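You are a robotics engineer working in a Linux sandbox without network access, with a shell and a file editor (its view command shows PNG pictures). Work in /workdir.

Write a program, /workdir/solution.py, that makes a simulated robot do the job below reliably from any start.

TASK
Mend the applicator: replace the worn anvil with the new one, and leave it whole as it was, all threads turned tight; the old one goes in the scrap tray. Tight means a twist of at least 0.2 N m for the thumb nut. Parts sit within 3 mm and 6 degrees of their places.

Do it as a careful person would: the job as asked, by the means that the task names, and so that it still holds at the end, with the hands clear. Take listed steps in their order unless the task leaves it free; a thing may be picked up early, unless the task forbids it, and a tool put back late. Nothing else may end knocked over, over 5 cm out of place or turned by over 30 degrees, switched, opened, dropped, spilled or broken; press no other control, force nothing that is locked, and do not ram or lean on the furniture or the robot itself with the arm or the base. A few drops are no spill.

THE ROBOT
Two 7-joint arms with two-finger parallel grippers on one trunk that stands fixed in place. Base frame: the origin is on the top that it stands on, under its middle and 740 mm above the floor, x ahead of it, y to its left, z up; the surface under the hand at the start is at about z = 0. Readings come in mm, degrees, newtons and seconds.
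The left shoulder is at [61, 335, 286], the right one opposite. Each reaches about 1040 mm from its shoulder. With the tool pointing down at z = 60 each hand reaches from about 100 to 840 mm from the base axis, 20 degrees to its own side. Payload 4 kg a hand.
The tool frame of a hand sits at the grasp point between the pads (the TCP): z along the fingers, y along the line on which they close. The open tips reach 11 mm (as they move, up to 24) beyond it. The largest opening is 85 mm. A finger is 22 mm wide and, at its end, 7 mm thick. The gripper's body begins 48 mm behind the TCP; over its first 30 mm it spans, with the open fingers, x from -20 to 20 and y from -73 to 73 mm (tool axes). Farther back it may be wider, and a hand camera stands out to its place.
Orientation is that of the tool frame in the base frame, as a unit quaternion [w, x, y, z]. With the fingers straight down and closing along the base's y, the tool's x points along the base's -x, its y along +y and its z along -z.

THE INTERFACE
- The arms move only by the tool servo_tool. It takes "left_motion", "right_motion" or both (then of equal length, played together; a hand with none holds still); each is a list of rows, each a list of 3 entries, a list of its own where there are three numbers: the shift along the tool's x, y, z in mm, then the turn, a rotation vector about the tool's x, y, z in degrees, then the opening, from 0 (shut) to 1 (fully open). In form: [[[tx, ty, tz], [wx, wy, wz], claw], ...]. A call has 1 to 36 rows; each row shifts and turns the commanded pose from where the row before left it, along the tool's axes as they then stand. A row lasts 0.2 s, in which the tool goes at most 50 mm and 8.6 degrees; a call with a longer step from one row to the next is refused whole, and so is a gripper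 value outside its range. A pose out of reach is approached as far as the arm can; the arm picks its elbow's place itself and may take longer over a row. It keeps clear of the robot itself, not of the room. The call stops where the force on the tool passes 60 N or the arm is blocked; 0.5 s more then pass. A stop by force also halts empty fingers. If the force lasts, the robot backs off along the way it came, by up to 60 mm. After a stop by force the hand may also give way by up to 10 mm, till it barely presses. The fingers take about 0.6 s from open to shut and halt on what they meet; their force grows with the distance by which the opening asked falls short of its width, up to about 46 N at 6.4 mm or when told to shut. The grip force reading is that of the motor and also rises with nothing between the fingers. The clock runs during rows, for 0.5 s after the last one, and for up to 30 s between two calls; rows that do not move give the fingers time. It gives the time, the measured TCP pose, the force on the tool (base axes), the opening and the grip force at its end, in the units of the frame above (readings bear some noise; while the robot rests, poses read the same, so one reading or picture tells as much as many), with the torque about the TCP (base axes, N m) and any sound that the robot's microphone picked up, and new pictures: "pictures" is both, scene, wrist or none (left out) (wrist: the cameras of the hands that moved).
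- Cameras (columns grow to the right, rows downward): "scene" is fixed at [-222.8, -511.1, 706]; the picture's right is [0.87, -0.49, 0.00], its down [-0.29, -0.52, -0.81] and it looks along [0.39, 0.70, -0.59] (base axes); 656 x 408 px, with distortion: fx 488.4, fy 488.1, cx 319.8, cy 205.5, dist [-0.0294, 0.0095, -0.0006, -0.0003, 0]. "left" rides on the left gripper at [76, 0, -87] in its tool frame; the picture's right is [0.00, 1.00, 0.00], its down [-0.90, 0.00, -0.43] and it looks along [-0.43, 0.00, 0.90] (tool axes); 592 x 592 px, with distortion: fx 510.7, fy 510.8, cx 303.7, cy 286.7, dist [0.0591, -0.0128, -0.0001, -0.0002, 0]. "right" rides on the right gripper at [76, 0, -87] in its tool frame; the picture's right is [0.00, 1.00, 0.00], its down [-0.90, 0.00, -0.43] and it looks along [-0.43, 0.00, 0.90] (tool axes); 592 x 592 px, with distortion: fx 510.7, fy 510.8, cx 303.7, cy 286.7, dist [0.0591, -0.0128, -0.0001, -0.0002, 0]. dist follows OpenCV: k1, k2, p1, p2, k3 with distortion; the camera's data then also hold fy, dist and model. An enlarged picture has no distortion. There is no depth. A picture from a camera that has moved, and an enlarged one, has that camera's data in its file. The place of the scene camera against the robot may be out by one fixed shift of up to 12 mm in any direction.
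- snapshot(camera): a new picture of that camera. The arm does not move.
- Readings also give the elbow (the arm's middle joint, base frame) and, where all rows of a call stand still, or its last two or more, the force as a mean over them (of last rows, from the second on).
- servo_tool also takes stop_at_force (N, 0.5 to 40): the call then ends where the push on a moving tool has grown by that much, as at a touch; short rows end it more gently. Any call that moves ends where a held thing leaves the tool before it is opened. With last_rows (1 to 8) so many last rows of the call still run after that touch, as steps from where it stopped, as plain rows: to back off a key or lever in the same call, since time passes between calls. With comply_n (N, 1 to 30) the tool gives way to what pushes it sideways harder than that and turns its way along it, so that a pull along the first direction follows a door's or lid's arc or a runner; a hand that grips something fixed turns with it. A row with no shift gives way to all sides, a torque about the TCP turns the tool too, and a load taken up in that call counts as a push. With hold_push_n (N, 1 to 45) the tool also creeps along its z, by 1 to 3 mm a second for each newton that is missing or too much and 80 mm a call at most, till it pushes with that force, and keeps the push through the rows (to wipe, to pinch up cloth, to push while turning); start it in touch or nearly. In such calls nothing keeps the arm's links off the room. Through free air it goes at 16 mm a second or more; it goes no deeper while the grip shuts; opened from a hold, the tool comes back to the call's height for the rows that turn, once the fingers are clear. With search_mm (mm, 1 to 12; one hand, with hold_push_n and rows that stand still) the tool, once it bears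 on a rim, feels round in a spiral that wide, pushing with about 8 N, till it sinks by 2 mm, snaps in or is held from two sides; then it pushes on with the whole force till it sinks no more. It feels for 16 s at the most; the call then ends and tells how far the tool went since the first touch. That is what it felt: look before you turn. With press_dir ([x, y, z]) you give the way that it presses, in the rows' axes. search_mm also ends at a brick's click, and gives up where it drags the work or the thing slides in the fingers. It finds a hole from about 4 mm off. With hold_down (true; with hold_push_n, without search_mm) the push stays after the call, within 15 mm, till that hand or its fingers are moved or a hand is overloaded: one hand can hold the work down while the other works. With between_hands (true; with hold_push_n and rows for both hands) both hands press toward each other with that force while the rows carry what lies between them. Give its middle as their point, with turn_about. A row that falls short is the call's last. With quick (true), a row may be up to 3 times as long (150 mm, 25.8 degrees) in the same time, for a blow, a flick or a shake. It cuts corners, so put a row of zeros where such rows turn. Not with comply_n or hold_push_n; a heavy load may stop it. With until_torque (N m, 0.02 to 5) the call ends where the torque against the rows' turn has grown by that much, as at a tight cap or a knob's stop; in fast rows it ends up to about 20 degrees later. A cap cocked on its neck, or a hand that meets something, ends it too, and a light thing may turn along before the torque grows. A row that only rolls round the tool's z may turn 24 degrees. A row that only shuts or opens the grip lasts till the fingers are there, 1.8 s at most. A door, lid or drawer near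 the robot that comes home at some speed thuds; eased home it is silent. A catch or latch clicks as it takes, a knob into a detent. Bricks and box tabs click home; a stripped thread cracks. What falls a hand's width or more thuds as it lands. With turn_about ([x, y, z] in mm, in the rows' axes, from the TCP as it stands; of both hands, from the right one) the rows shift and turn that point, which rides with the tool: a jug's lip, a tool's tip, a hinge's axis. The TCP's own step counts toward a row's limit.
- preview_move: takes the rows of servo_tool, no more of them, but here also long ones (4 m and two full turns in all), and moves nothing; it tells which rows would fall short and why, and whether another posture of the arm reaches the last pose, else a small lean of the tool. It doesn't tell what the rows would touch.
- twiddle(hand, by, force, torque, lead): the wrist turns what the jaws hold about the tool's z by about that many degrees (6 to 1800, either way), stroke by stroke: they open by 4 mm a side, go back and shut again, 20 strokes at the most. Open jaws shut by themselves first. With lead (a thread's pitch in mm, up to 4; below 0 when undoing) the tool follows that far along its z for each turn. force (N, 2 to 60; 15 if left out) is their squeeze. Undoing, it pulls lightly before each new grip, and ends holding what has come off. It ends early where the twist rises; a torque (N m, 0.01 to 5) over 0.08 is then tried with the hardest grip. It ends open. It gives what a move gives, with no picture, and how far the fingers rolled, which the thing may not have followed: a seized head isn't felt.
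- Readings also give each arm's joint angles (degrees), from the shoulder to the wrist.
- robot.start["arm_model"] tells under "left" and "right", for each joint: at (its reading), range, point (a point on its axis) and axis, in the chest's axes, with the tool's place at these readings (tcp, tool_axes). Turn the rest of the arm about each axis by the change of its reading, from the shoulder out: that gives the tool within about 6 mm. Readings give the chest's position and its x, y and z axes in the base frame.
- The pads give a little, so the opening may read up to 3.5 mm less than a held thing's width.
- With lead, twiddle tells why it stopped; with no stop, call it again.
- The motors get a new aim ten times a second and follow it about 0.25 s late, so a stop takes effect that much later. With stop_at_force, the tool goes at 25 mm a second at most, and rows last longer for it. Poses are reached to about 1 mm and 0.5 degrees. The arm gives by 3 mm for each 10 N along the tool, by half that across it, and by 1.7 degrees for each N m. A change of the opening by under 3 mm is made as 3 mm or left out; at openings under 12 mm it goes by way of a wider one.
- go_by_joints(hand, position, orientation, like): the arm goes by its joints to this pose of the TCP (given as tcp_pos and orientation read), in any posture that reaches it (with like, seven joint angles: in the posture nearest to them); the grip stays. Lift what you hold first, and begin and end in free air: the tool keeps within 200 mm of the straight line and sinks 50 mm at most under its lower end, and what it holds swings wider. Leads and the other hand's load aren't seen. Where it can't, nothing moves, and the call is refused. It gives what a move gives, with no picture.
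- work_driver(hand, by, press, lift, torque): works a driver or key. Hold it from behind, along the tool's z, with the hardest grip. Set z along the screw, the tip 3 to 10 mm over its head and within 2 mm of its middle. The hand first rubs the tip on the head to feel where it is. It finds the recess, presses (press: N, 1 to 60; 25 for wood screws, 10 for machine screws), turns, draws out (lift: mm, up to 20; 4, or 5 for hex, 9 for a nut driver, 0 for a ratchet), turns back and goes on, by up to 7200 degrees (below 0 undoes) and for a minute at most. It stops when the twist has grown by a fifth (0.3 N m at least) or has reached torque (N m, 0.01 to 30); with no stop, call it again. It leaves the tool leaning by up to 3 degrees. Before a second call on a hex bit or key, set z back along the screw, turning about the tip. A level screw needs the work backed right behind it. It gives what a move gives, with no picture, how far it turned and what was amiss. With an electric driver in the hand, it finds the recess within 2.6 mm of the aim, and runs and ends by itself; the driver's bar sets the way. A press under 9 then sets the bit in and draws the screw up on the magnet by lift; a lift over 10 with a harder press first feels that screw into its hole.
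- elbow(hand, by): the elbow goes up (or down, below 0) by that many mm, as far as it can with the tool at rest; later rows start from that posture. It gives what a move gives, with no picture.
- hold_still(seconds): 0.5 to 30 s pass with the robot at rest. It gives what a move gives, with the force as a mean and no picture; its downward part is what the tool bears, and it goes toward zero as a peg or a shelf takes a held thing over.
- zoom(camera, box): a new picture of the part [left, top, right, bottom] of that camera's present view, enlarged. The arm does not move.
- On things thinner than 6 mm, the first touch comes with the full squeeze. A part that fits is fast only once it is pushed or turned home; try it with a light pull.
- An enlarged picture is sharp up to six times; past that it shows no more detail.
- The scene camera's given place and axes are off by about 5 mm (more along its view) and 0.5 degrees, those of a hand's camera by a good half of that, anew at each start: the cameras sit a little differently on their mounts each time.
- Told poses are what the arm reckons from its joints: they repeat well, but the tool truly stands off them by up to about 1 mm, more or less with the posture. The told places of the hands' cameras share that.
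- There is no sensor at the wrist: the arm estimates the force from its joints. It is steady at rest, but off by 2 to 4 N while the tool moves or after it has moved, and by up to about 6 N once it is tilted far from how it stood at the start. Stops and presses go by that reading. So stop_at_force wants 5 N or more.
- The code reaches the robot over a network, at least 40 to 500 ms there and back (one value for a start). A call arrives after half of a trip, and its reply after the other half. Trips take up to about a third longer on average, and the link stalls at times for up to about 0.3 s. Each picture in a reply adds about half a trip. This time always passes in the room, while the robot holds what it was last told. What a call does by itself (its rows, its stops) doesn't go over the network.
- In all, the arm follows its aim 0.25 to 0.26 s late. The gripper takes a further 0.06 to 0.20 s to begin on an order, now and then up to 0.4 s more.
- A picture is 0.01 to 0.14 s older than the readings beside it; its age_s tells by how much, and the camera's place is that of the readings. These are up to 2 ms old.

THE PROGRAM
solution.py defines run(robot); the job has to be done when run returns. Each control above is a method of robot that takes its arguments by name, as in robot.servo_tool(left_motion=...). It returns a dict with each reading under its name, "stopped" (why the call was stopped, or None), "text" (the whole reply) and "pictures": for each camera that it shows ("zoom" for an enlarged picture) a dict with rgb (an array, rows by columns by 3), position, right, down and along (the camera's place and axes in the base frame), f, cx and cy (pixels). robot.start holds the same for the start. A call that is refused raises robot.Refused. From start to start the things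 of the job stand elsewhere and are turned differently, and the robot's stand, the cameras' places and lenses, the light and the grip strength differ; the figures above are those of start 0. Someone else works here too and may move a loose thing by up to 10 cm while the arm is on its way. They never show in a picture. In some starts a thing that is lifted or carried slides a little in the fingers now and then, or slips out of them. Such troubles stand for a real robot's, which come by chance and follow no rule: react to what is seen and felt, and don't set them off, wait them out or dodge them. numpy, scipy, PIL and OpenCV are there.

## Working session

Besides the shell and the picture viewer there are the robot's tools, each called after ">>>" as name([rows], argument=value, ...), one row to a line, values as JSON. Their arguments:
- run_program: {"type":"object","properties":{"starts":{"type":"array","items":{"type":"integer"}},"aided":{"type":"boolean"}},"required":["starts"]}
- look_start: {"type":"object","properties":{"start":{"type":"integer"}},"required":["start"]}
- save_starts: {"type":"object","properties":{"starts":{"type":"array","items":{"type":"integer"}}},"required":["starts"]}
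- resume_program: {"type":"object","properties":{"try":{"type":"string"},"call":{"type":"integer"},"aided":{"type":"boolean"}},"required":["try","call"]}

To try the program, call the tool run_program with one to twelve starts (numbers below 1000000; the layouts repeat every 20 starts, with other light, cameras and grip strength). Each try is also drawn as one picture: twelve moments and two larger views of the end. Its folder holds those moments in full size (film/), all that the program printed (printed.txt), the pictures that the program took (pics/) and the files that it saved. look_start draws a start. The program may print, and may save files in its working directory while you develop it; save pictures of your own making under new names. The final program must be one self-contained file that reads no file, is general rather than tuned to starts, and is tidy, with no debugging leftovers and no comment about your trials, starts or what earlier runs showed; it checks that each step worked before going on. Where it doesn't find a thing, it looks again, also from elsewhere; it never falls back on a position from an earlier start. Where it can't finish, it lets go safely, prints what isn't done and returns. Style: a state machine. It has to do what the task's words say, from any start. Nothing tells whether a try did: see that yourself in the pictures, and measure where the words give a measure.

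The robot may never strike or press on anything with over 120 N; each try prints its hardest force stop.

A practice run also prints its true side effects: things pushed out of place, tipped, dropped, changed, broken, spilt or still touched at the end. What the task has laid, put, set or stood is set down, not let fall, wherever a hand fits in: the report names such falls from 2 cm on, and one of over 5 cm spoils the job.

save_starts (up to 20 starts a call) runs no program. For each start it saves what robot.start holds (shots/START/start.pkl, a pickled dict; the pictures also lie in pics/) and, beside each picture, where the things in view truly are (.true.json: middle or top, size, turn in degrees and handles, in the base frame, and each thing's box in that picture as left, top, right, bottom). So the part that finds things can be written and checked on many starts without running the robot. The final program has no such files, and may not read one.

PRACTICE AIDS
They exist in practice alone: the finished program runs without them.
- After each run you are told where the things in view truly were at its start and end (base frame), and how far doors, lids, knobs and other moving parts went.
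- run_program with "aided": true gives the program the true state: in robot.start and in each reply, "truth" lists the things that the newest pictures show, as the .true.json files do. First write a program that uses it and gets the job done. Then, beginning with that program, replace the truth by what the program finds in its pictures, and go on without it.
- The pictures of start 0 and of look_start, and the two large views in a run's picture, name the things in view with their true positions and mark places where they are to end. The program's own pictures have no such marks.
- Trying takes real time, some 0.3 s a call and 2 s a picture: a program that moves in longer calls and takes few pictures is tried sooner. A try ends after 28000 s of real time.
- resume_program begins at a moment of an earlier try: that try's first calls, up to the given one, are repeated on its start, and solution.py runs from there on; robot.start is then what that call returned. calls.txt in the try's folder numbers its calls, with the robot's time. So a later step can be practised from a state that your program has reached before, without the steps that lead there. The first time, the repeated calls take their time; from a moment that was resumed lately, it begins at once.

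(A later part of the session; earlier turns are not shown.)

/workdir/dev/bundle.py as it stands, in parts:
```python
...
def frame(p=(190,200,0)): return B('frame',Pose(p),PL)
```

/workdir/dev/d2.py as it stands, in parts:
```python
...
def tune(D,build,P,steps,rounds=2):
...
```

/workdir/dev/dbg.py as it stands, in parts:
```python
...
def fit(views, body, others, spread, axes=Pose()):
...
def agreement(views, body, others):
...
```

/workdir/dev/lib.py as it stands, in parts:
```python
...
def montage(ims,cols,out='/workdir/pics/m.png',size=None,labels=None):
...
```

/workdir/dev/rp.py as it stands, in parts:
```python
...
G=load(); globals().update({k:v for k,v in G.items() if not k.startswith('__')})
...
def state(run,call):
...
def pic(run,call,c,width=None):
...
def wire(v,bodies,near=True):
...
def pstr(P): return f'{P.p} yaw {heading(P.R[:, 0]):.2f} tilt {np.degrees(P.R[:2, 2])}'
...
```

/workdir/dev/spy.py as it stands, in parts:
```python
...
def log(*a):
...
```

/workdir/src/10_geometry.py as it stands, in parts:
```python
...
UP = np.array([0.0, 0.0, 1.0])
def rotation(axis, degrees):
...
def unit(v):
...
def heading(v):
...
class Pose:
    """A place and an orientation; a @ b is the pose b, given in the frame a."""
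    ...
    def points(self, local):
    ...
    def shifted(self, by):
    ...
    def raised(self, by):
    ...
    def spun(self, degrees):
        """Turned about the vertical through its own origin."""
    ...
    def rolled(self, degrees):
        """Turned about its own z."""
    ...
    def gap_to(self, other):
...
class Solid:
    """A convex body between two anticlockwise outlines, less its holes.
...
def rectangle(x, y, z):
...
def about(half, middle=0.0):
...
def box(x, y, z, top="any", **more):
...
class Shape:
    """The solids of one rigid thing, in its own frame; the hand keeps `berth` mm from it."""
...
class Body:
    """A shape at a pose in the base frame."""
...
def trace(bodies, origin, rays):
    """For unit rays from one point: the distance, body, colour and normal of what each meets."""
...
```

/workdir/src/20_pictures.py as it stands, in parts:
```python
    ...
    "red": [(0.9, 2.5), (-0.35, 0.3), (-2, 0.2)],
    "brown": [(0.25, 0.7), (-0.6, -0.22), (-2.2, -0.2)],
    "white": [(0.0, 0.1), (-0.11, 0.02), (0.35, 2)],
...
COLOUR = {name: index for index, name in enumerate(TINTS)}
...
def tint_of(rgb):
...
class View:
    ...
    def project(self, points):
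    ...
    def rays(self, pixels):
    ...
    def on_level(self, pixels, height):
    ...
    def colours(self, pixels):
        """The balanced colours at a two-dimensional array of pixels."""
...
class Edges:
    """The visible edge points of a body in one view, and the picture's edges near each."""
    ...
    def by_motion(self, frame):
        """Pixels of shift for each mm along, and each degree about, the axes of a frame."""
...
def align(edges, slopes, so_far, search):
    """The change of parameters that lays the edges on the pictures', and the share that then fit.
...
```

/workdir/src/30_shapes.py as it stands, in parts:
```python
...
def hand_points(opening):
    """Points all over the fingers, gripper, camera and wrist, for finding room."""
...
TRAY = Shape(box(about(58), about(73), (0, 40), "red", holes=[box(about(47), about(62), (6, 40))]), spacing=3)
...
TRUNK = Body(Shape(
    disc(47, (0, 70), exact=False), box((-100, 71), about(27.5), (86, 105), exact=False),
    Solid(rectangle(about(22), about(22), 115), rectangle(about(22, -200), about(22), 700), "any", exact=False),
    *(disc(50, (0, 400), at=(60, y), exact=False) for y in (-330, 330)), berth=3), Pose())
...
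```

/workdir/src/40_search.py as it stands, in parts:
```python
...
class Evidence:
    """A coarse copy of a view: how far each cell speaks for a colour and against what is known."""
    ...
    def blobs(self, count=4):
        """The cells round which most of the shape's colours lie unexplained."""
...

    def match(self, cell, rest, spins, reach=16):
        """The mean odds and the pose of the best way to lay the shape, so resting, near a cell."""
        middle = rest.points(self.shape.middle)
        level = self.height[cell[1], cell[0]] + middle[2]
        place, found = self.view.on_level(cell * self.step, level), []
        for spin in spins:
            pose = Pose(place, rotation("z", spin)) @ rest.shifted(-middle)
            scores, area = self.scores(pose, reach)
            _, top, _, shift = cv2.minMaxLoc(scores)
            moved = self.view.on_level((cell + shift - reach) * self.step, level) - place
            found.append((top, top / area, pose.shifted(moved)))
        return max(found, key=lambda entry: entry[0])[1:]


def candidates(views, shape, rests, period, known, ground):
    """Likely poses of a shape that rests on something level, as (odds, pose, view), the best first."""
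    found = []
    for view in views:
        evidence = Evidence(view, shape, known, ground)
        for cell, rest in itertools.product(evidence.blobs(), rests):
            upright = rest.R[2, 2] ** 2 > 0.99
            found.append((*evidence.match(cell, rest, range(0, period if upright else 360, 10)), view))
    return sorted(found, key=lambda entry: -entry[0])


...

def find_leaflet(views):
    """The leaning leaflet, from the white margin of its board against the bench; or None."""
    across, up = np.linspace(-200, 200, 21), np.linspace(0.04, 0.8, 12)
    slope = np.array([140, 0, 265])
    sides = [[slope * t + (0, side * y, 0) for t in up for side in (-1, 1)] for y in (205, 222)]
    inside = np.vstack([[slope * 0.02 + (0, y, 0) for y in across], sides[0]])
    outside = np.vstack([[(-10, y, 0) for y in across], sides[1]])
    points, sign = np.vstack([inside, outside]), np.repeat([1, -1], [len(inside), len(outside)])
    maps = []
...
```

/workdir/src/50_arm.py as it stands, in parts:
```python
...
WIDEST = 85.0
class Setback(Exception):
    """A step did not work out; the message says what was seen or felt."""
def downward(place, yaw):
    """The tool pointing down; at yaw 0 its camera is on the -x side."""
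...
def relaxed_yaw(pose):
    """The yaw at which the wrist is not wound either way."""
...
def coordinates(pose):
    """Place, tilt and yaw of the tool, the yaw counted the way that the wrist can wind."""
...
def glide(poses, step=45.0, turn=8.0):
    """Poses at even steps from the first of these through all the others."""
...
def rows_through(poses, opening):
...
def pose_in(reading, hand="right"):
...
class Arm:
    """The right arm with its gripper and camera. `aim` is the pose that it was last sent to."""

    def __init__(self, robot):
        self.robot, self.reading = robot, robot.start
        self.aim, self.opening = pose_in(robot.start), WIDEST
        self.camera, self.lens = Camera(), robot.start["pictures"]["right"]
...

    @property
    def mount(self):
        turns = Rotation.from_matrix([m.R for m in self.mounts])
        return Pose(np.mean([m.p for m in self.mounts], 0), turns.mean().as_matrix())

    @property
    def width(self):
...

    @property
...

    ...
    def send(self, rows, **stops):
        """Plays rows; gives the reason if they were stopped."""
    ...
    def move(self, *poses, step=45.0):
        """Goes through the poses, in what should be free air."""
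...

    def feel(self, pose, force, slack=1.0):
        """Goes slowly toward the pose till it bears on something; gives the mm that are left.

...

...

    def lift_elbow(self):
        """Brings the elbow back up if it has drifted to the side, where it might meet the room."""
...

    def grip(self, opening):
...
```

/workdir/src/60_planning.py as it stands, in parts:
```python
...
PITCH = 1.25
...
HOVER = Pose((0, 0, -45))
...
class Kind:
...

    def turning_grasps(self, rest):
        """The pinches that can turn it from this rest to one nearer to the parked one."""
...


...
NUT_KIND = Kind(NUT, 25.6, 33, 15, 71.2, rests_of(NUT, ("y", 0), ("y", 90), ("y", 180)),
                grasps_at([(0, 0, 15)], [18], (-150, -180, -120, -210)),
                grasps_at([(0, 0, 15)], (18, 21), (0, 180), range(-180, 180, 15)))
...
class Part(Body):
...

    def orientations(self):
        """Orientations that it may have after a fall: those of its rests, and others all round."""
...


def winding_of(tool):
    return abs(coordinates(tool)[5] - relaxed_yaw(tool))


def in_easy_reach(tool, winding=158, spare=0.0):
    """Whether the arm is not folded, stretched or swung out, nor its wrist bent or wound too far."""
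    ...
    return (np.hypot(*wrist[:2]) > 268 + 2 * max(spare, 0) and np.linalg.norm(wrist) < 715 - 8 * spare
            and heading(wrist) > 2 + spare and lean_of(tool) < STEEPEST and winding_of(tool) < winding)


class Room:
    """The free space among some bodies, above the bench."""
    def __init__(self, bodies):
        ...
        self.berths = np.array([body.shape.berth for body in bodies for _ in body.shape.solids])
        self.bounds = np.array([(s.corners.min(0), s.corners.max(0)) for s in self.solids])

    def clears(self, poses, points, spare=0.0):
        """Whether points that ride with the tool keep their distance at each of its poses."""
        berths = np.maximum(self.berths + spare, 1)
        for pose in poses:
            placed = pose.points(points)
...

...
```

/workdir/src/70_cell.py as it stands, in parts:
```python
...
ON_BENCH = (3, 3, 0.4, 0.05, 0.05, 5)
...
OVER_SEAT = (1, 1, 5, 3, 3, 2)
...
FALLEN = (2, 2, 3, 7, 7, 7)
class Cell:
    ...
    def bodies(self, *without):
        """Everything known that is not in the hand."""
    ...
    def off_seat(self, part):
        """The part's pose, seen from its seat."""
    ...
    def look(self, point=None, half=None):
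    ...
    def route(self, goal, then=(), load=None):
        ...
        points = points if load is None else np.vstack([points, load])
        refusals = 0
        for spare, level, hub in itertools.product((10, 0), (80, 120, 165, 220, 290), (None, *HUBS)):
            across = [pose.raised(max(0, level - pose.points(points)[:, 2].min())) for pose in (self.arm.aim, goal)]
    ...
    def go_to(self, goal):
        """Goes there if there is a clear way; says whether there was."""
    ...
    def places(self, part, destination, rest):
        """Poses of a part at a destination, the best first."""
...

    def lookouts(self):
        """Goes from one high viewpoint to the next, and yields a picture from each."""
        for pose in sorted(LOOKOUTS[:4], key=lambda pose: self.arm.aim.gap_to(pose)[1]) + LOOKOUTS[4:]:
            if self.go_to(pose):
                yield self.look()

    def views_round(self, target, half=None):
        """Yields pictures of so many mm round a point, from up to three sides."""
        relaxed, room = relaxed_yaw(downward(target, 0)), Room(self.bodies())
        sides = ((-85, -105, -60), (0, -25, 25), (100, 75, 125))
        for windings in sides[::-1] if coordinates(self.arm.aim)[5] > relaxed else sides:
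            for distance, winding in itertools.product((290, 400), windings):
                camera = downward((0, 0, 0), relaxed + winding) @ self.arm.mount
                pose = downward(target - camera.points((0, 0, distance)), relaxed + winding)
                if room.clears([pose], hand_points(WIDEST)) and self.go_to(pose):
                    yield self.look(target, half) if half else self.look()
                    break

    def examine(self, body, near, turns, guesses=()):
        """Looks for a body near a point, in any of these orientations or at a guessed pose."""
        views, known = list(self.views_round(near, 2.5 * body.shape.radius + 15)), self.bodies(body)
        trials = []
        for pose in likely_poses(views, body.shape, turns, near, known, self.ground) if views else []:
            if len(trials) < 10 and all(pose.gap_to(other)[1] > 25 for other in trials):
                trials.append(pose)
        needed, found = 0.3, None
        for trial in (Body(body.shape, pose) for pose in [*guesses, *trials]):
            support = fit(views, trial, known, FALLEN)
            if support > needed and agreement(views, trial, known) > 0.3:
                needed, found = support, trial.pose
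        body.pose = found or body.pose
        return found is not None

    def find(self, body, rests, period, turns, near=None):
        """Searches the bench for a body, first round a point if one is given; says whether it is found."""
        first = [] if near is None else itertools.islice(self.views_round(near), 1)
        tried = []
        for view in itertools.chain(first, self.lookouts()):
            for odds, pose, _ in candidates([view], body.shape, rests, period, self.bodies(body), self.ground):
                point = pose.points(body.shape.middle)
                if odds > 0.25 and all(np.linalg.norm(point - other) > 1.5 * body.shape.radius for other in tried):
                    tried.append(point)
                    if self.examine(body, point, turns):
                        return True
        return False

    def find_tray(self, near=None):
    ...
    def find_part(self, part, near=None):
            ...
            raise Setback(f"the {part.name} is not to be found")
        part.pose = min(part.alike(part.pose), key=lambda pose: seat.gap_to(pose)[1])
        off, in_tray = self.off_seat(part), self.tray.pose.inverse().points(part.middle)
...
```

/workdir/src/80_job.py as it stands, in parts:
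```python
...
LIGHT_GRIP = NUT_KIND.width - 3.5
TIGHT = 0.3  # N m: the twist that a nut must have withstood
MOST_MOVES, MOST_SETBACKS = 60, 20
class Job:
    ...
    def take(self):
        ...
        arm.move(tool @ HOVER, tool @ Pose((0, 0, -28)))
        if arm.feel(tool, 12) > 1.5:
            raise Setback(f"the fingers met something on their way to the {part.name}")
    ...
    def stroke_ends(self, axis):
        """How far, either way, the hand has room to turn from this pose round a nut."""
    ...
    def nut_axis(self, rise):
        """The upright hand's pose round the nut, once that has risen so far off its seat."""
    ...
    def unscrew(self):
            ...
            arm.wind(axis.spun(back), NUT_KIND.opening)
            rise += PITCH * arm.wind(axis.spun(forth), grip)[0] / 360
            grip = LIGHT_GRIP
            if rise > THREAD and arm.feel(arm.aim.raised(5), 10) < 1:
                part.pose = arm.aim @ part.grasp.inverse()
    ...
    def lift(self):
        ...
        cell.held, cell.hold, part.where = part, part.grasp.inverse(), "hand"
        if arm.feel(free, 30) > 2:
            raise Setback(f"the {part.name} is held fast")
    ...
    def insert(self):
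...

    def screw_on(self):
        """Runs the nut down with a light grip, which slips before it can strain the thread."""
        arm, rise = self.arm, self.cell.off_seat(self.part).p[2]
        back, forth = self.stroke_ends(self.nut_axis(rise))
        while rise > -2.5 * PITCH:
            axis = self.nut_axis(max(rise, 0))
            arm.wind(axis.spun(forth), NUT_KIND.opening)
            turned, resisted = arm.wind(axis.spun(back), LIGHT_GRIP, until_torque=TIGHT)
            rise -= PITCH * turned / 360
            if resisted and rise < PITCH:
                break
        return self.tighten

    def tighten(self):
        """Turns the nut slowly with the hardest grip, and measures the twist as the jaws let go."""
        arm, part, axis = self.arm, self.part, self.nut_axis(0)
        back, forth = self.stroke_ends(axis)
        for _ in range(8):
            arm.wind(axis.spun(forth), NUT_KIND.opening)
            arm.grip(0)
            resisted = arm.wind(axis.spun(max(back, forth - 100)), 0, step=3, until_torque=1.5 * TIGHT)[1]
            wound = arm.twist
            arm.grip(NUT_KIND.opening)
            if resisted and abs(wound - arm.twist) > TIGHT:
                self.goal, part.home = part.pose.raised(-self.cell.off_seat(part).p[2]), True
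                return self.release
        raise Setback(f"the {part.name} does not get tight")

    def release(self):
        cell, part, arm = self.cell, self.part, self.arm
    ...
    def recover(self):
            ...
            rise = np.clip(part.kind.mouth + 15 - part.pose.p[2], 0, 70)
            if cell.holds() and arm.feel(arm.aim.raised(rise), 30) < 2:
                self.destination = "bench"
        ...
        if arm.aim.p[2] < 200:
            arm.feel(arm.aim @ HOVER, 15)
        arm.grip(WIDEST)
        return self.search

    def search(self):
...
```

```bash
cd /workdir && rm -rf /tmp/src_v16 && cp -r src /tmp/src_v16 && python - <<'E'
def sub(f, old, new, end=None):
    s=open(f).read()
    if end: old=s[s.index(old):s.index(end, s.index(old))]
    assert s.count(old)==1,(f,old[:50],s.count(old))
    open(f,'w').write(s.replace(old,new))
f='src/40_search.py'
sub(f,'def candidates(','''def spins_of(tilts, period):
    """These orientations, turned all round the vertical, of a shape with such a period."""
    return [rotation("z", spin) @ tilt for tilt in tilts
            for spin in range(0, period if tilt[2, 2] ** 2 > 0.99 else 360, 12)]


def candidates(views, shape, rests, period, known, ground):
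    """Likely poses of a shape that rests on something level, as (odds, pose, view), the best first."""
    found = []
    for view in views:
        evidence = Evidence(view, shape, known, ground)
        for cell, rest in itertools.product(evidence.blobs(), rests):
            found.append((*evidence.match(cell, spins_of([rest.R], period)), view))
    return sorted(found, key=lambda entry: -entry[0])


class Lattice:
    """Places round a point where the middle of a shape may be, judged by several views at once."""

    REACH = 45

    def __init__(self, views, shape, near, known, ground):
        self.shape, self.near, self.step = shape, near, shape.radius / 10
        across = np.arange(-self.REACH, self.REACH + 1, 2) * self.step / 2
        grid = np.meshgrid(near[0] + across, near[1] + across, np.arange(2, 125, self.step))
        self.places = np.stack(grid, -1).reshape(-1, 3)
        sky = near * [1, 1, 0] + 1e5 * UP
        self.floor = np.maximum(0, 1e5 - trace([b for b in known if b is not TRUNK], sky,
                                               unit(self.places * [1, 1, 0] - sky))[0])
        self.evidence, self.shifts = [Evidence(view, shape, known, ground) for view in views], []
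        for e in self.evidence:
            shift = np.round((e.view.project(self.places)[0] - e.view.project(near)[0]) / e.step)
            self.shifts.append(np.clip(shift + self.REACH, 0, 2 * self.REACH).astype(int))

    def likely_poses(self, turns, count, resting):
        """The best few unlike poses with these orientations; if `resting`, on what is under them."""
        found, best = [], []
        for turn in turns:
            pose = Pose(self.near - turn @ self.shape.middle, turn)
            total = sum(e.scores(pose, self.REACH)[0][shift[:, 1], shift[:, 0]]
                        for e, shift in zip(self.evidence, self.shifts))
            bottom = np.min((self.shape.corners - self.shape.middle) @ turn[2])
            gap = resting * (self.places[:, 2] + bottom - self.floor)
            k = np.argmax(np.where(np.abs(gap) < 0.6 * self.step, total, -np.inf))
            found.append((total[k], pose.shifted(self.places[k] - self.near).raised(-gap[k])))
        for _, pose in sorted(found, key=lambda entry: -entry[0]):
            if len(best) < count and all(pose.gap_to(other)[1] > 25 for other in best):
                best.append(pose)
        return best


''','def find_leaflet(')
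sub(f,'    def match(self','''    def match(self, cell, turns, reach=16):
        """The mean odds and the pose of the best way to lay the shape near a cell."""
        found = []
        for turn in turns:
            level = self.height[cell[1], cell[0]] - np.min((self.shape.corners - self.shape.middle) @ turn[2])
            place = self.view.on_level(cell * self.step, level)
            pose = Pose(place - turn @ self.shape.middle, turn)
            scores, area = self.scores(pose, reach)
            _, top, _, shift = cv2.minMaxLoc(scores)
            moved = self.view.on_level((cell + shift - reach) * self.step, level) - place
            found.append((top, top / area, pose.shifted(moved)))
        return max(found, key=lambda entry: entry[0])[1:]


''','def spins_of(')
f='src/60_planning.py'
sub(f,'    def orientations(self)','','\n\ndef winding_of')
s=open(f).read().replace("< 3\n\n\n\ndef winding_of","< 3\n\n\ndef winding_of"); open(f,'w').write(s)
sub(f,'    def turning_grasps(','''    def tilts(self):
        """Orientations all round, apart from the spin, in which it may lean on something."""
        tilts = [rest.R for rest in self.rests]
        for pitch in np.arange(20, 180 if len(tilts) > 1 else 91, 23):
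            count = int(np.ceil(self.period / 25 * np.sin(np.radians(pitch))))
            tilts += [rotation("y", pitch) @ rotation("z", self.period * k / count) for k in range(count)]
        return tilts

    def turning_grasps(''')
sub(f,"            and heading(wrist) > 2 + spare and lean_of","            and 2 + spare < heading(wrist) < 120 and lean_of")
sub(f,'''    def clears(self, poses''','''    def allow(self, points):
        """Makes do with less distance from whatever is already that near to these points."""
        self.limits = np.array([solid.distance(points).min() - 1 for solid in self.solids])

    def clears(self, poses''')
sub(f,"        berths = np.maximum(self.berths + spare, 1)\n","        berths = np.minimum(np.maximum(self.berths + spare, 1), self.limits)\n")
sub(f,"        self.bounds = np.array([(s.corners","        self.limits = np.inf\n        self.bounds = np.array([(s.corners")
f='src/70_cell.py'
sub(f,'''        refusals = 0
''','''        room.allow(self.arm.aim.raised(max(0, 290 - self.arm.aim.points(points)[:, 2].min())).points(points))
        refusals = 0
''')
sub(f,'''            if self.go_to(pose):
                yield self.look()
''','''            if self.go_to(pose):
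                self.open_up()
                yield self.look()
''')
sub(f,'''    def lookouts(self):''','''    def open_up(self):
        """Gets the empty fingers out of the picture."""
        if not self.held and self.arm.opening < WIDEST:
            self.arm.grip(WIDEST)

    def lookouts(self):''')
sub(f,'    def views_round(self','''    def views_round(self, target, half=None):
        """Yields pictures of so many mm round a point, from up to three sides."""
        relaxed, known = relaxed_yaw(downward(target, 0)), self.bodies()
        sides, room = ((-85, -105, -60), (0, -25, 25), (100, 75, 125)), Room(known)
        for windings in sides[::-1] if coordinates(self.arm.aim)[5] > relaxed else sides:
            for lean, distance, winding in itertools.product((0, -20, 15), (290, 400), windings):
                tool = downward((0, 0, 0), relaxed + winding) @ Pose(R=rotation("y", lean))
                tool = tool.shifted(target - (tool @ self.arm.mount).points((0, 0, distance)))
                eye = (tool @ self.arm.mount).p
                if (in_easy_reach(tool) and room.clears([tool], hand_points(WIDEST))
                        and trace(known, eye, unit([target - eye]))[0] > distance - 100 and self.go_to(tool)):
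                    self.open_up()
                    yield self.look(target, half) if half else self.look()
                    break

    def examine(self, body, near, rests, period, tilts=(), guesses=()):
        """Looks for a body near a point: at the guessed poses, in its rests, or else at any of the tilts."""
        views, known = list(self.views_round(near, 2.5 * body.shape.radius + 15)), self.bodies(body)
        lattice, found = Lattice(views, body.shape, near, known, self.ground), []

        def try_poses(poses, spread, handicap=0.0):
            for trial in (Body(body.shape, pose) for pose in poses):
                merit = fit(views, trial, known, spread) - handicap
                if merit > 0.27 and agreement(views, trial, known) > 0.3:
                    found.append((merit, trial.pose))

        if views:
            resting = lattice.likely_poses(spins_of([rest.R for rest in rests], period), 5, resting=True)
            try_poses(guesses, OVER_SEAT)
            try_poses(resting, ON_BENCH)
            if tilts and len(views) > 1 and all(merit < 0.55 for merit, _ in found):
                leaning = lattice.likely_poses(spins_of(tilts, period), 8, resting=False)
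                try_poses(resting[:2] + leaning, FALLEN, handicap=0.08)
        if found:
            body.pose = max(found, key=lambda entry: entry[0])[1]
        return bool(found)

    def find(self, body, rests, period, tilts=(), near=None):
        """Searches the bench for a body, first round a point if one is given; says whether it is found."""
        first = [] if near is None else itertools.islice(self.views_round(near), 1)
        tried = []
        for view in itertools.chain(first, self.lookouts()):
            for odds, pose, _ in candidates([view], body.shape, rests, period, self.bodies(body), self.ground):
                point = pose.points(body.shape.middle)
                if odds > 0.25 and all(np.linalg.norm(point - other) > 1.5 * body.shape.radius for other in tried):
                    tried.append(point)
                    if self.examine(body, point, rests, period, tilts):
                        return True
        return False

    def find_tray(self, near=None):
        if not self.find(self.tray, [Pose()], 180, near=near):
            raise Setback("the scrap tray is not to be seen")

    def find_part(self, part, near=None):
        """Finds a part that has fallen or been moved, and notes where it now is."""
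        kind, seat = part.kind, self.frame.pose @ part.seat
        ways = kind.rests, kind.period, kind.tilts()
        by_seat = near is not None and np.linalg.norm((near - seat.p)[:2]) < 40
        if not (by_seat and self.examine(part, seat.points(part.shape.middle), *ways, [seat, seat.raised(7)])
                or self.find(part, *ways, near)):
            raise Setback(f"the {part.name} is not to be found")
''','        part.pose = min(part.alike')
f='src/50_arm.py'
sub(f,'    def feel(self','''    def feel(self, pose, force, slack=2.0):
        """Goes slowly toward the pose till it bears on something; gives the mm that are left.

        The force reading may stop it in free air, so a stop counts only within `slack` of the
        pose, or where a second try gets no farther.
        """
        left = np.linalg.norm(pose.p - self.aim.p)
        for _ in range(6):
            stopped = self.send(rows_through(glide([self.aim, pose], 5), self.opening), stop_at_force=force)
            if stopped and "force" not in stopped and "fell short" not in stopped:
                raise Setback(stopped)
            before, left = left, np.linalg.norm(pose.p - pose_in(self.reading).p)
            if left < slack or left > before - 0.7:
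                break
        return left

    def wind(self, pose, opening):
        """Sets the jaws, then rolls the upright tool to the pose, which is near its axis.
        Gives the degrees that it turned."""
        self.opening, before = opening, coordinates(self.aim)[5]
        turn = float(coordinates(pose)[5] - before)
        count = int(abs(turn) / 13) + 1
        rows = rows_through([self.aim, self.aim, pose.rolled(turn)], opening)
        stopped = self.send(rows + [[[0, 0, 0], [0, 0, -turn / count], opening / WIDEST]] * count)
        if stopped and "left the tool" not in stopped:
            raise Setback(stopped)
        return abs(coordinates(self.aim)[5] - before)

    def twists_along(self, turn, count=8):
        """Rolls in small steps; gives the torque about the vertical, read at rest after each."""
        twists = []
        for _ in range(count):
            self.move(self.aim.spun(turn / count))
            twists.append(self.reading["right_wrist_torque"][2])
        return twists

''','    def lift_elbow')
sub(f,'''    @property
    def twist(self):
        """The torque on the tool about the vertical."""
        return self.reading["right_wrist_torque"][2]

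''','')
f='src/80_job.py'
sub(f,'TIGHT = 0.3  # N m: the twist that a nut must have withstood','TIGHT = 0.2  # N m: the twist that a nut must withstand\nPULL = 15  # N: enough to lift any part, too little to lift the frame')
sub(f,'if arm.feel(tool, 12) > 1.5:','if arm.feel(tool, 12) > 2.5:')
sub(f,'arm.wind(axis.spun(forth), grip)[0] / 360','arm.wind(axis.spun(forth), grip) / 360')
sub(f,'arm.feel(arm.aim.raised(5), 10) < 1:','arm.feel(arm.aim.raised(6), 10, slack=3) < 3:')
sub(f,'if arm.feel(free, 30) > 2:','if arm.feel(free, PULL, slack=4) > 4:')
sub(f,'arm.feel(arm.aim.raised(rise), 30) < 2:','arm.feel(arm.aim.raised(rise), PULL, slack=4) < 4:')
sub(f,'''            arm.feel(arm.aim @ HOVER, 15)
        arm.grip(WIDEST)
''','''            arm.feel(arm.aim @ HOVER, PULL)
''')
sub(f,"        arm.feel(arm.aim @ HOVER, 15)\n        cell.travel","        arm.feel(arm.aim @ HOVER, PULL)\n        cell.travel")
sub(f,'    def screw_on(self)','''    def screw_on(self):
        """Runs the nut down with a light grip. It may take up to a turn for the thread to catch."""
        arm, rise = self.arm, self.cell.off_seat(self.part).p[2]
        back, forth = self.stroke_ends(self.nut_axis(rise))
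        while rise > -1.2 * PITCH:
            axis = self.nut_axis(max(rise, 0))
            arm.wind(axis.spun(forth), NUT_KIND.opening)
            rise -= PITCH * arm.wind(axis.spun(back), LIGHT_GRIP) / 360
        return self.tighten

    def tighten(self):
        """Turns the nut with the hardest grip till the pads slip on it, which limits the twist.
        That twist is measured against the readings of the open hand, in two strokes."""
        arm, part, axis = self.arm, self.part, self.nut_axis(0)
        back, forth = self.stroke_ends(axis)
        arm.wind(axis.spun(back), NUT_KIND.opening)
        idle, tight_strokes = [], 0
        for _ in range(10):
            idle += arm.twists_along(min(48, forth - back), 6)
            arm.grip(0)
            twists = arm.twists_along(-min(48, forth - back))
            arm.grip(NUT_KIND.opening)
            tight_strokes += np.percentile(twists, 75) - np.mean(idle) > TIGHT
            if tight_strokes == 2:
                self.goal, part.home = part.pose.raised(-self.cell.off_seat(part).p[2]), True
                return self.release
        raise Setback(f"the {part.name} does not get tight")

''','    def release(self)')
E
python dev/mk.py 99 spy dbg; cat > /tmp/t2.py <<'E'
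import sys; sys.path.insert(0,'/workdir/dev')
from rp import *
for run,n in (('016_start43',259),('016_start46',256),('016_start56',232),('016_start55',260),('016_start47',366)):
    c=state(run,n+1); c.held=None; v=pic(run,n,c); p=c.parts['worn anvil']
    T={t['name']:t for t in v.truth if 'centre' in t}; t=T['worn anvil']
    tr=[t for t in v.truth if t['name']=='scrap tray'][0]
    c.tray.pose=Pose(c.tray.middle*[1,1,0],rotation('z',heading(c.tray.pose.R[:,0])))
    p.pose=Pose((*t['centre'][:2],6),rotation('z',t['yaw']+90))
    s=fit([v],p,c.bodies(p),ON_BENCH); print(run,'sup %.2f'%s,'agree %.2f'%agreement([v],p,c.bodies(p)))
    g=np.stack(np.meshgrid(*[np.arange(0,592,4)]*2),-1); d,w,col,nr=trace([p,c.tray]+v.near_bodies,v.pose.p,v.rays(g.reshape(-1,2))); tint=tint_of(v.colours(g)).reshape(-1,3)
    for name,m in (('top',(w==0)&(col==COLOUR['brown'])&(nr[:,2]>.75)),('side',(w==0)&(col==COLOUR['brown'])&(nr[:,2]<.75)),('band',(w==0)&(col==COLOUR['red'])),('tray',w==1)):
        print('   ',name,np.percentile(tint[m],[10,50,90],axis=0).T.round(2).tolist())
E
OMP_NUM_THREADS=1 python /tmp/t2.py
```

```text
016_start43 sup 0.35 agree 0.38
    top [[0.41, 0.48, 0.65], [-0.49, -0.43, -0.38], [-0.93, -0.61, -0.34]]
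    side [[0.54, 0.95, 1.39], [-0.53, -0.41, -0.23], [-1.48, -1.16, -0.45]]
    band [[1.62, 2.22, 2.36], [-0.3, -0.15, -0.04], [-1.13, -1.0, -0.85]]
    tray [[1.2, 1.49, 1.96], [-0.02, 0.04, 0.17], [-1.19, -0.59, -0.37]]
016_start46 sup 0.33 agree 0.47
    top [[0.4, 0.49, 0.69], [-0.45, -0.4, -0.34], [-1.06, -0.81, -0.62]]
    side [[0.56, 0.81, 1.43], [-0.43, -0.34, -0.19], [-1.58, -1.14, -0.71]]
    band [[1.06, 2.06, 2.18], [-0.23, -0.12, -0.02], [-1.03, -0.95, -0.77]]
    tray [[1.39, 1.6, 1.8], [0.04, 0.11, 0.19], [-1.23, -0.69, -0.45]]
016_start56 sup 0.36 agree 0.62
    top [[0.37, 0.44, 0.6], [-0.41, -0.38, -0.33], [-0.96, -0.78, -0.62]]
    side [[0.52, 0.76, 1.37], [-0.39, -0.32, -0.17], [-1.48, -1.07, -0.7]]
    band [[0.82, 1.97, 2.08], [-0.23, -0.08, -0.01], [-0.99, -0.92, -0.68]]
    tray [[1.28, 1.47, 1.67], [0.03, 0.09, 0.16], [-1.15, -0.66, -0.46]]
016_start55 sup 0.39 agree 0.58
    top [[0.38, 0.46, 0.58], [-0.45, -0.39, -0.34], [-0.96, -0.78, -0.56]]
    side [[0.56, 0.79, 1.51], [-0.4, -0.31, -0.16], [-1.68, -1.17, -0.69]]
    band [[1.38, 1.99, 2.09], [-0.21, -0.11, -0.02], [-1.07, -1.0, -0.84]]
    tray [[1.23, 1.48, 1.72], [0.01, 0.07, 0.16], [-1.06, -0.68, -0.43]]
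016_start47 sup 0.35 agree 0.37
    top [[0.4, 0.5, 0.74], [-0.49, -0.42, -0.36], [-1.01, -0.73, -0.43]]
    side [[0.52, 0.9, 1.58], [-0.44, -0.34, -0.18], [-1.6, -1.09, -0.45]]
    band [[1.55, 2.0, 2.1], [-0.17, -0.08, -0.01], [-0.91, -0.83, -0.72]]
    tray [[1.34, 1.59, 1.84], [0.0, 0.08, 0.18], [-1.29, -0.63, -0.44]]
```

```bash
cd /workdir && sed -i 's/"brown": \[(0.25, 0.7), (-0.6, -0.22), (-2.2, -0.2)\]/"brown": [(0.25, 1.5), (-0.6, -0.22), (-2.2, -0.2)]/' src/20_pictures.py && cat > /tmp/t3.py <<'E'
import sys,time; sys.path.insert(0,'/workdir/dev')
from rp import *
_fit=G['fit']
def fit(views,b,o,sp,axes=Pose()):
    s=_fit(views,b,o,sp,axes); print('      %.2f'%s,'B' if sp==ON_BENCH else 'F' if sp==FALLEN else 'S',pstr(b.pose)); return s
G['fit']=fit
def ex(run,st,pics,name,near,guess=False):
    c=state(run,st); c.held=None; V=[pic(run,n,c) for n in pics]; c.views_round=lambda *a:iter(V); t0=time.time()
    if name=='tray': b=c.tray; ok=c.examine(b,np.array(near,float),[Pose()],180)
    else:
        b=c.parts[name]; k=b.kind; seat=c.frame.pose@b.seat; ok=c.examine(b,np.array(near,float),k.rests,k.period,k.tilts(),[seat,seat.raised(7)] if guess else [])
    print(run,name,ok,pstr(b.pose),'%.1fs'%(time.time()-t0))
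if __name__=='__main__':
    ex('016_start45',56,[52],'new anvil',(12,250,25))
    ex('016_start45',56,[42,45],'tray',(175,-115,20))
    ex('016_start55',170,[170,173,176],'far nut',(168,204,69),True)
    c=state('016_start43',266); c.held=None; c.tray.pose=Pose(c.tray.middle*[1,1,0],rotation('z',heading(c.tray.pose.R[:,0]))); p=c.parts['worn anvil']
    for n in (265,268,271,274):
        print(n,[(round(o,2),P.points(p.shape.middle).round().tolist()) for o,P,_ in candidates([pic('016_start43',n,c)],p.shape,p.kind.rests,180,c.bodies(p),c.ground)[:4]])
E
OMP_NUM_THREADS=1 python /tmp/t3.py
```

```text
      0.66 B [ 12.57 255.81   0.13] yaw 21.55 tilt [0.01 0.01]
      0.14 B [ 12.84 255.41   0.01] yaw 57.76 tilt [-0.    0.01]
      0.52 B [ 12.68 255.68   0.14] yaw -159.88 tilt [0.01 0.  ]
      0.39 B [ 12.76 255.93   0.21] yaw 112.00 tilt [-0.01 -0.01]
      0.38 B [ 12.95 255.5    0.12] yaw 108.19 tilt [-0.01 -0.  ]
016_start45 new anvil True [ 12.57 255.81   0.13] yaw 21.55 tilt [0.01 0.01] 1.0s
      0.42 B [ 169.4  -121.03   -1.24] yaw 0.24 tilt [-0.02 -0.01]
      0.50 B [ 168.11 -122.12   -2.95] yaw -179.67 tilt [-0.06  0.01]
      0.19 B [ 168.36 -116.92   -0.42] yaw 107.57 tilt [-0.01 -0.  ]
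      0.20 B [ 171.16 -118.93   -0.24] yaw 25.28 tilt [ 0.   -0.01]
      0.20 B [ 172.54 -123.2     0.27] yaw 72.63 tilt [-0.    0.01]
016_start45 tray True [ 168.11 -122.12   -2.95] yaw -179.67 tilt [-0.06  0.01] 0.8s
      0.62 S [168.26 204.1   66.04] yaw 0.04 tilt [0.02 0.38]
      0.62 S [168.26 204.11  66.04] yaw 0.01 tilt [0.   0.34]
      0.62 B [168.26 204.23  66.16] yaw 0.74 tilt [-0.  0.]
      0.15 B [173.05 191.07  85.13] yaw 84.15 tilt [-15.76  55.09]
      0.12 B [160.84 195.5   83.75] yaw 45.49 tilt [38.97 42.  ]
      0.15 B [164.75 191.91  83.84] yaw 74.28 tilt [16.58 54.84]
      0.15 B [182.57 196.16  84.33] yaw -28.16 tilt [-49.59  28.7 ]
016_start55 far nut True [168.26 204.11  66.04] yaw 0.01 tilt [0.   0.34] 3.0s
265 [(np.float64(0.53), [118.0, -171.0, 28.0]), (np.float64(0.2), [129.0, -172.0, 16.0]), (np.float64(-0.14), [129.0, -173.0, 14.0]), (np.float64(-1.6), [72.0, -95.0, 22.0])]
268 []
271 [(np.float64(0.06), [117.0, -173.0, 27.0]), (np.float64(0.01), [112.0, -189.0, 16.0]), (np.float64(-0.08), [111.0, -189.0, 14.0])]
274 []
```

```bash
cd /workdir && cat dev/d2.py | head -50; cat dev/d3.py
```

```text
import sys,re; sys.path.insert(0,'/workdir/dev')
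from rp import *
def dataset(shape,pattern='015_*',states=('lift','approach','release')):
    out=[]
    for d in sorted(glob.glob('/workdir/runs/'+pattern)):
        run=d.split('/')[-1]; st=None
        for l in open(d+'/log.txt'):
            if l.startswith('== '): st=l.split()[1]; name=l.split(' ->')[0].split(' ',2)[2]
            m=re.match(r'\s+#(\d+) zoom',l)
            if m: n=int(m[1])
            if l.strip().startswith('fit '+shape+' ') and st in states and float(l.split()[3])>.3:
                c=state(run,n+1); part=c.parts[name]
                if (st=='lift')!=(c.held is part) or (st!='lift' and part.where=='seat' and shape!='NUT'): continue
                if st=='lift': c.hold=part.grasp.inverse()
                v=pic(run,n,c)
                if st=='lift': v.near_bodies.pop()
                out.append((v,part.pose,c.bodies(part),((.7,.2,.4,.1,.1,.7),c.arm.aim) if st=='lift' else ((1,1,.4,.05,.05,1),Pose()),st))
    return out
def tune(D,build,P,steps,rounds=2):
    poses=[d[1] for d in D]
    def score(P,keep=False):
        S=build(**P); t=[]
        for k,(v,_,others,(sp,ax),st) in enumerate(D):
            b=Body(S,poses[k]); frame=Pose(b.middle,ax.R); e=[Edges(v,b,others,2)]
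            f,s=align(e,e[0].by_motion(frame)*sp,np.zeros(6),False); t.append(s)
            if keep: poses[k]=frame@motion(f*sp)@frame.inverse()@b.pose
        return np.mean(t)
    for r in range(rounds):
        print('score',round(score(P,True),3))
        for k,step in steps.items():
            vals=P[k]+step*np.array([-2,-1,0,1,2])/(1+r); sc=[score({**P,k:x}) for x in vals]; P[k]=round(vals[np.argmax(sc)],2); print('  ',k,P[k],np.round(np.array(sc)-max(sc),3),flush=True)
    print('final',round(score(P,True),3),P); return poses
if __name__=='__main__':
    which=sys.argv[1]; D=dataset(which); D=D[::max(1,len(D)//18)]; print(len(D),[d[4][0] for d in D])
    if which in('GUIDE','KEEPER'):
        top,side,t,w=('brass','any',8,(9.6,11)) if which=='GUIDE' else ('dark','dark',10,(8.5,8.5))
        def build(t,wx,wy,hx,hy,er,hr,ey):
            z=(0,t); eyes=[disc(er,z,top,(0,y),side=side,holes=[disc(hr,z,at=(0,y))]) for y in(-ey,ey)]
            return Shape(box(about(hx),about(hy),z,top,side=side,holes=[box(about(wx),about(wy),z)]),*eyes)
        tune(D,build,dict(t=t,wx=w[0],wy=w[1],hx=16,hy=47,er=13.4,hr=4.5,ey=54),dict(wy=.5,wx=.3,hx=.15,hy=.2,er=.2,hr=.15,t=.2))
    if which=='NUT':
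        def build(r,z0,z1,cr,ch,hr,br,bh,kr):
            hole=[disc(hr,(z0,z1))]; ring=lambda r,z:disc(r,(z,z+1)).low
            return Shape(Solid(ring(r,z1-ch),ring(r-cr,z1),'dark',holes=hole),disc(r,(z0,z1-ch),'dark',holes=hole),disc(kr,(0,z0),'brass'),spacing=1)
        tune(D,build,dict(r=12.8,z0=9.5,z1=21,cr=1.1,ch=1.1,hr=4.25,br=0,bh=0,kr=7.4),dict(cr=.4,ch=.4,z1=.3,z0=.3,r=.1,hr=.15,kr=.4))
from d2 import *
D=[d for d in dataset('NUT',states=('lift',))]
def build(r,z0,z1,cr,ch,hr,kr=7.4,br=0):
    hole=[disc(hr,(z0-1,z1))]; ring=lambda r,z:disc(r,(z,z+1)).low
    S=[Solid(ring(r,z1-ch),ring(r-cr,z1),'dark',holes=hole),disc(r,(z0+br,z1-ch),'dark',holes=hole),disc(kr,(0,z0),'brass')]
    if br: S.append(Solid(ring(r-br,z0),ring(r,z0+br),'dark'))
    return Shape(*S,spacing=1)
def taper(r0,r1,z0,z1):
    ring=lambda r,z:disc(r,(z,z+1)).low
    return Shape(Solid(ring(r0,z0),ring(r1,z1),'dark',holes=[disc(4.3,(z0,z1))]),disc(7.4,(0,z0),'brass'),spacing=1)
for name,S in (('t1',taper(12.8,12.4,9.5,21.4)),('t2',taper(12.9,12.2,9.5,21.4)),('t3',taper(12.8,12.5,9.8,21.3)),('e',build(12.8,9.5,21.5,.5,.85,4.3)),('f',build(12.8,9.7,21.4,.5,.85,4.3))) or (('old',NUT),('a',build(12.8,9.5,21.45,.3,.7,4.3)),('b',build(12.8,9.5,21.5,1,1,4.3)),('c',build(12.8,9.2,21.5,1,1,4.3,br=1)),('d',build(12.8,9.5,21.5,.7,1,4.3))):
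    R=[]
    for v,pose,others,(sp,ax),st in D:
        b=Body(S,pose); s=fit([v],b,others,IN_HAND,ax); R.append([s,*(ax.R.T@(b.pose.p-pose.p)),*(ax.R.T@pose.R@pose.turn_to(b.pose))[:2]])
    print(name,len(R),np.mean(R,0),np.std(R,0))
```

```bash
cd /workdir/dev && cat > d4.py <<'E'
from d2 import *
D=[]
for d in sorted(glob.glob('/workdir/runs/016_*')):
    run=d.split('/')[-1]; L=open(d+'/log.txt').read().split('\n'); first=[i for i,l in enumerate(L) if 'fit TRAY' in l]
    zs=[int(re.match(r'\s+#(\d+) zoom',l)[1]) for l in L[:first[0]] if re.match(r'\s+#(\d+) zoom',l)][-2:]
    ch=int(re.search(r'== plan .*call (\d+)',open(d+'/log.txt').read())[1]); c=state(run,ch+1); fp=c.frame.pose
    for n in zs:
        v=pic(run,n,c); D.append((v,Pose(np.array([*(fp.p[:2]+[-20,-320]),0])),[b for b in c.bodies() if b is not c.tray],((1,1,.01,.01,.01,.5),Pose()),run))
def build(ox,oy,ix,iy,h,t,fl,z0):
    hole=Solid(rectangle(about(ix-t),about(iy-t),fl),rectangle(about(ix),about(iy),h),'red')
    return Shape(box(about(ox),about(oy),(z0,h),'red',holes=[hole]),spacing=3)
if __name__=='__main__':
    P=dict(ox=58,oy=73,ix=47,iy=62,h=40,t=0,fl=6,z0=0)
    poses=tune(D,build,P,dict(h=1.5,ox=1,oy=1,ix=1,iy=1,z0=3,t=1))
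    S=build(**P); ims=[wire(D[k][0],[Body(S,poses[k])]) for k in (0,1,4,7)]; montage(ims,4,size=480)
    for k in range(0,len(D),3):
        v=D[k][0]; g=np.stack(np.meshgrid(*[np.arange(0,592,4)]*2),-1); d,w,col,nr=trace([Body(S,poses[k])]+v.near_bodies,v.pose.p,v.rays(g.reshape(-1,2))); tint=tint_of(v.colours(g)).reshape(-1,3)
        print(D[k][4],np.percentile(tint[w==0],[5,50,95],axis=0).T.round(2).tolist())
E
rm -f ../pics/m.png; OMP_NUM_THREADS=1 python d4.py
```

```text
score 0.447
   h 38.5 [-0.01  0.   -0.04 -0.05 -0.07]
   ox 57.0 [-0.06  0.   -0.02 -0.09 -0.09]
   oy 72.0 [-0.05  0.   -0.03 -0.07 -0.06]
   ix 47.0 [-0.06 -0.    0.   -0.04 -0.03]
   iy 62.0 [-0.05 -0.01  0.   -0.04 -0.05]
   z0 6.0 [-0. -0. -0. -0.  0.]
   t -2.0 [ 0.   -0.01 -0.01 -0.01 -0.01]
score 0.584
   h 37.0 [ 0.   -0.01 -0.01 -0.01 -0.03]
   ox 57.5 [-0.07 -0.03 -0.01  0.   -0.01]
   oy 72.5 [-0.07 -0.04 -0.01  0.   -0.01]
   ix 46.5 [-0.01  0.   -0.   -0.02 -0.05]
   iy 62.0 [-0.02 -0.01  0.   -0.01 -0.02]
   z0 9.0 [-0.02 -0.02 -0.02 -0.02  0.  ]
   t -1.5 [-0. -0. -0.  0. -0.]
final 0.653 {'ox': np.float64(57.5), 'oy': np.float64(72.5), 'ix': np.float64(46.5), 'iy': np.float64(62.0), 'h': np.float64(37.0), 't': np.float64(-1.5), 'fl': 6, 'z0': np.float64(9.0)}
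016_start42 [[1.14, 1.53, 2.06], [-0.02, 0.09, 0.23], [-1.63, -0.74, -0.3]]
016_start43 [[0.29, 1.57, 2.07], [-0.04, 0.08, 0.23], [-1.68, -0.75, -0.27]]
016_start46 [[1.21, 1.6, 2.06], [0.03, 0.13, 0.25], [-1.58, -0.74, -0.3]]
016_start47 [[1.2, 1.62, 2.05], [0.01, 0.11, 0.24], [-1.53, -0.77, -0.33]]
016_start56 [[1.1, 1.49, 1.92], [0.03, 0.11, 0.23], [-1.25, -0.58, -0.14]]
016_start59 [[1.19, 1.63, 2.2], [-0.01, 0.11, 0.28], [-1.67, -0.83, -0.36]]
```

View /workdir/pics/m.png

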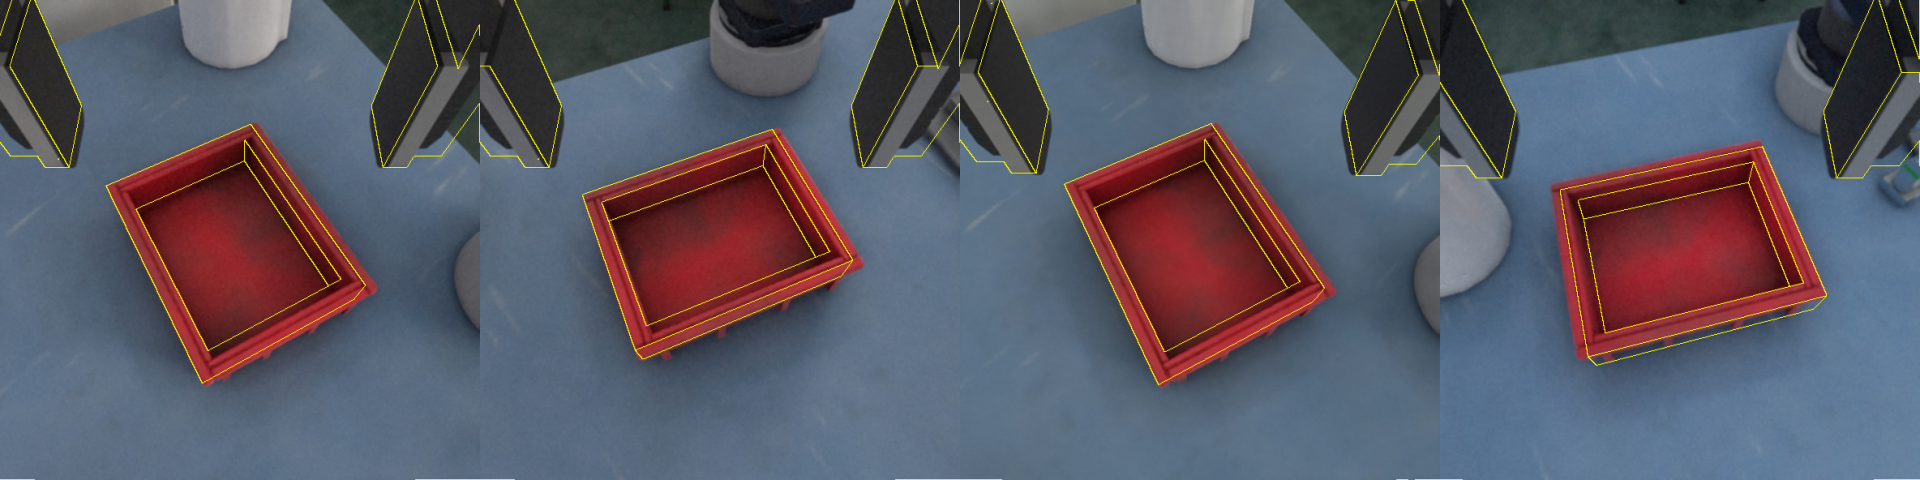

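```bash
cd /workdir/dev && cat > d5.py <<'E'
from d4 import *
D=[(v,p,o,((.25,.25,.01,.01,.01,.05),Pose()),r) for v,p,o,_,r in D]
def build(ox,oy,wx,wy,ix,iy,h,f0,f1):
    hole=[box(about(ix),about(iy),(6,h))]
    return Shape(box(about(ox),about(oy),(f0,f1),'red',holes=hole),box(about(wx),about(wy),(0,h),'red',holes=hole),spacing=3)
P=dict(ox=59,oy=74,wx=51,wy=66,ix=47,iy=62,h=40,f0=30,f1=36)
import d2
def score(P):
    S=build(**P); t=[]
    for v,p,o,(sp,ax),r in D:
        b=Body(S,p); e=[Edges(v,b,o,3)]; f,s=align(e,e[0].by_motion(Pose(b.middle))*sp,np.zeros(6),False); t.append(s*e[0].count)
    return np.mean(t)
for r in range(3):
    for k in P:
        vals=P[k]+np.array([-2,-1,0,1,2])*1.5/(1+r); sc=[score({**P,k:x}) for x in vals]; P[k]=float(vals[np.argmax(sc)])
    print(P,max(sc),flush=True)
S=build(**P); ims=[wire(D[k][0],[Body(S,D[k][1])]) for k in (0,1,4,7)]; ims=[i[110:500,90:540] for i in ims]; montage(ims,4)
for k in range(0,len(D),2):
    b=Body(S,D[k][1]); s=fit([D[k][0],D[k+1][0]],b,D[k][2],ON_BENCH); print(round(s,2),b.pose.p-D[k][1].p,heading(b.pose.R[:,0]))
E
rm -f ../pics/m.png; OMP_NUM_THREADS=1 python d5.py
```

```text
{'ox': 60.5, 'oy': 75.5, 'wx': 48.0, 'wy': 63.0, 'ix': 47.0, 'iy': 62.0, 'h': 41.5, 'f0': 33.0, 'f1': 36.0} 446.28526867548555
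{'ox': 61.25, 'oy': 76.25, 'wx': 47.25, 'wy': 63.0, 'ix': 47.0, 'iy': 62.0, 'h': 41.5, 'f0': 34.5, 'f1': 35.25} 534.1962327210373
{'ox': 61.25, 'oy': 76.25, 'wx': 47.25, 'wy': 63.0, 'ix': 47.0, 'iy': 62.0, 'h': 41.0, 'f0': 35.0, 'f1': 35.25} 544.7683016823437
0.56 [-0.88 -0.19  0.37] -0.09077876056258301
0.59 [-1.13 -0.06  1.32] -0.31845275937069417
0.55 [-1.01  0.19 -0.42] 0.2779853634502331
0.55 [-1.36  0.52  1.38] -0.5186414908272444
0.57 [-0.37 -0.29  0.92] 0.03429767154473045
0.61 [-0.63  0.46  1.46] 0.03649463581522825
0.59 [-0.94  0.31  0.07] -0.09978041133434053
0.59 [-0.75 -0.16  0.58] -0.22766303689873313
```

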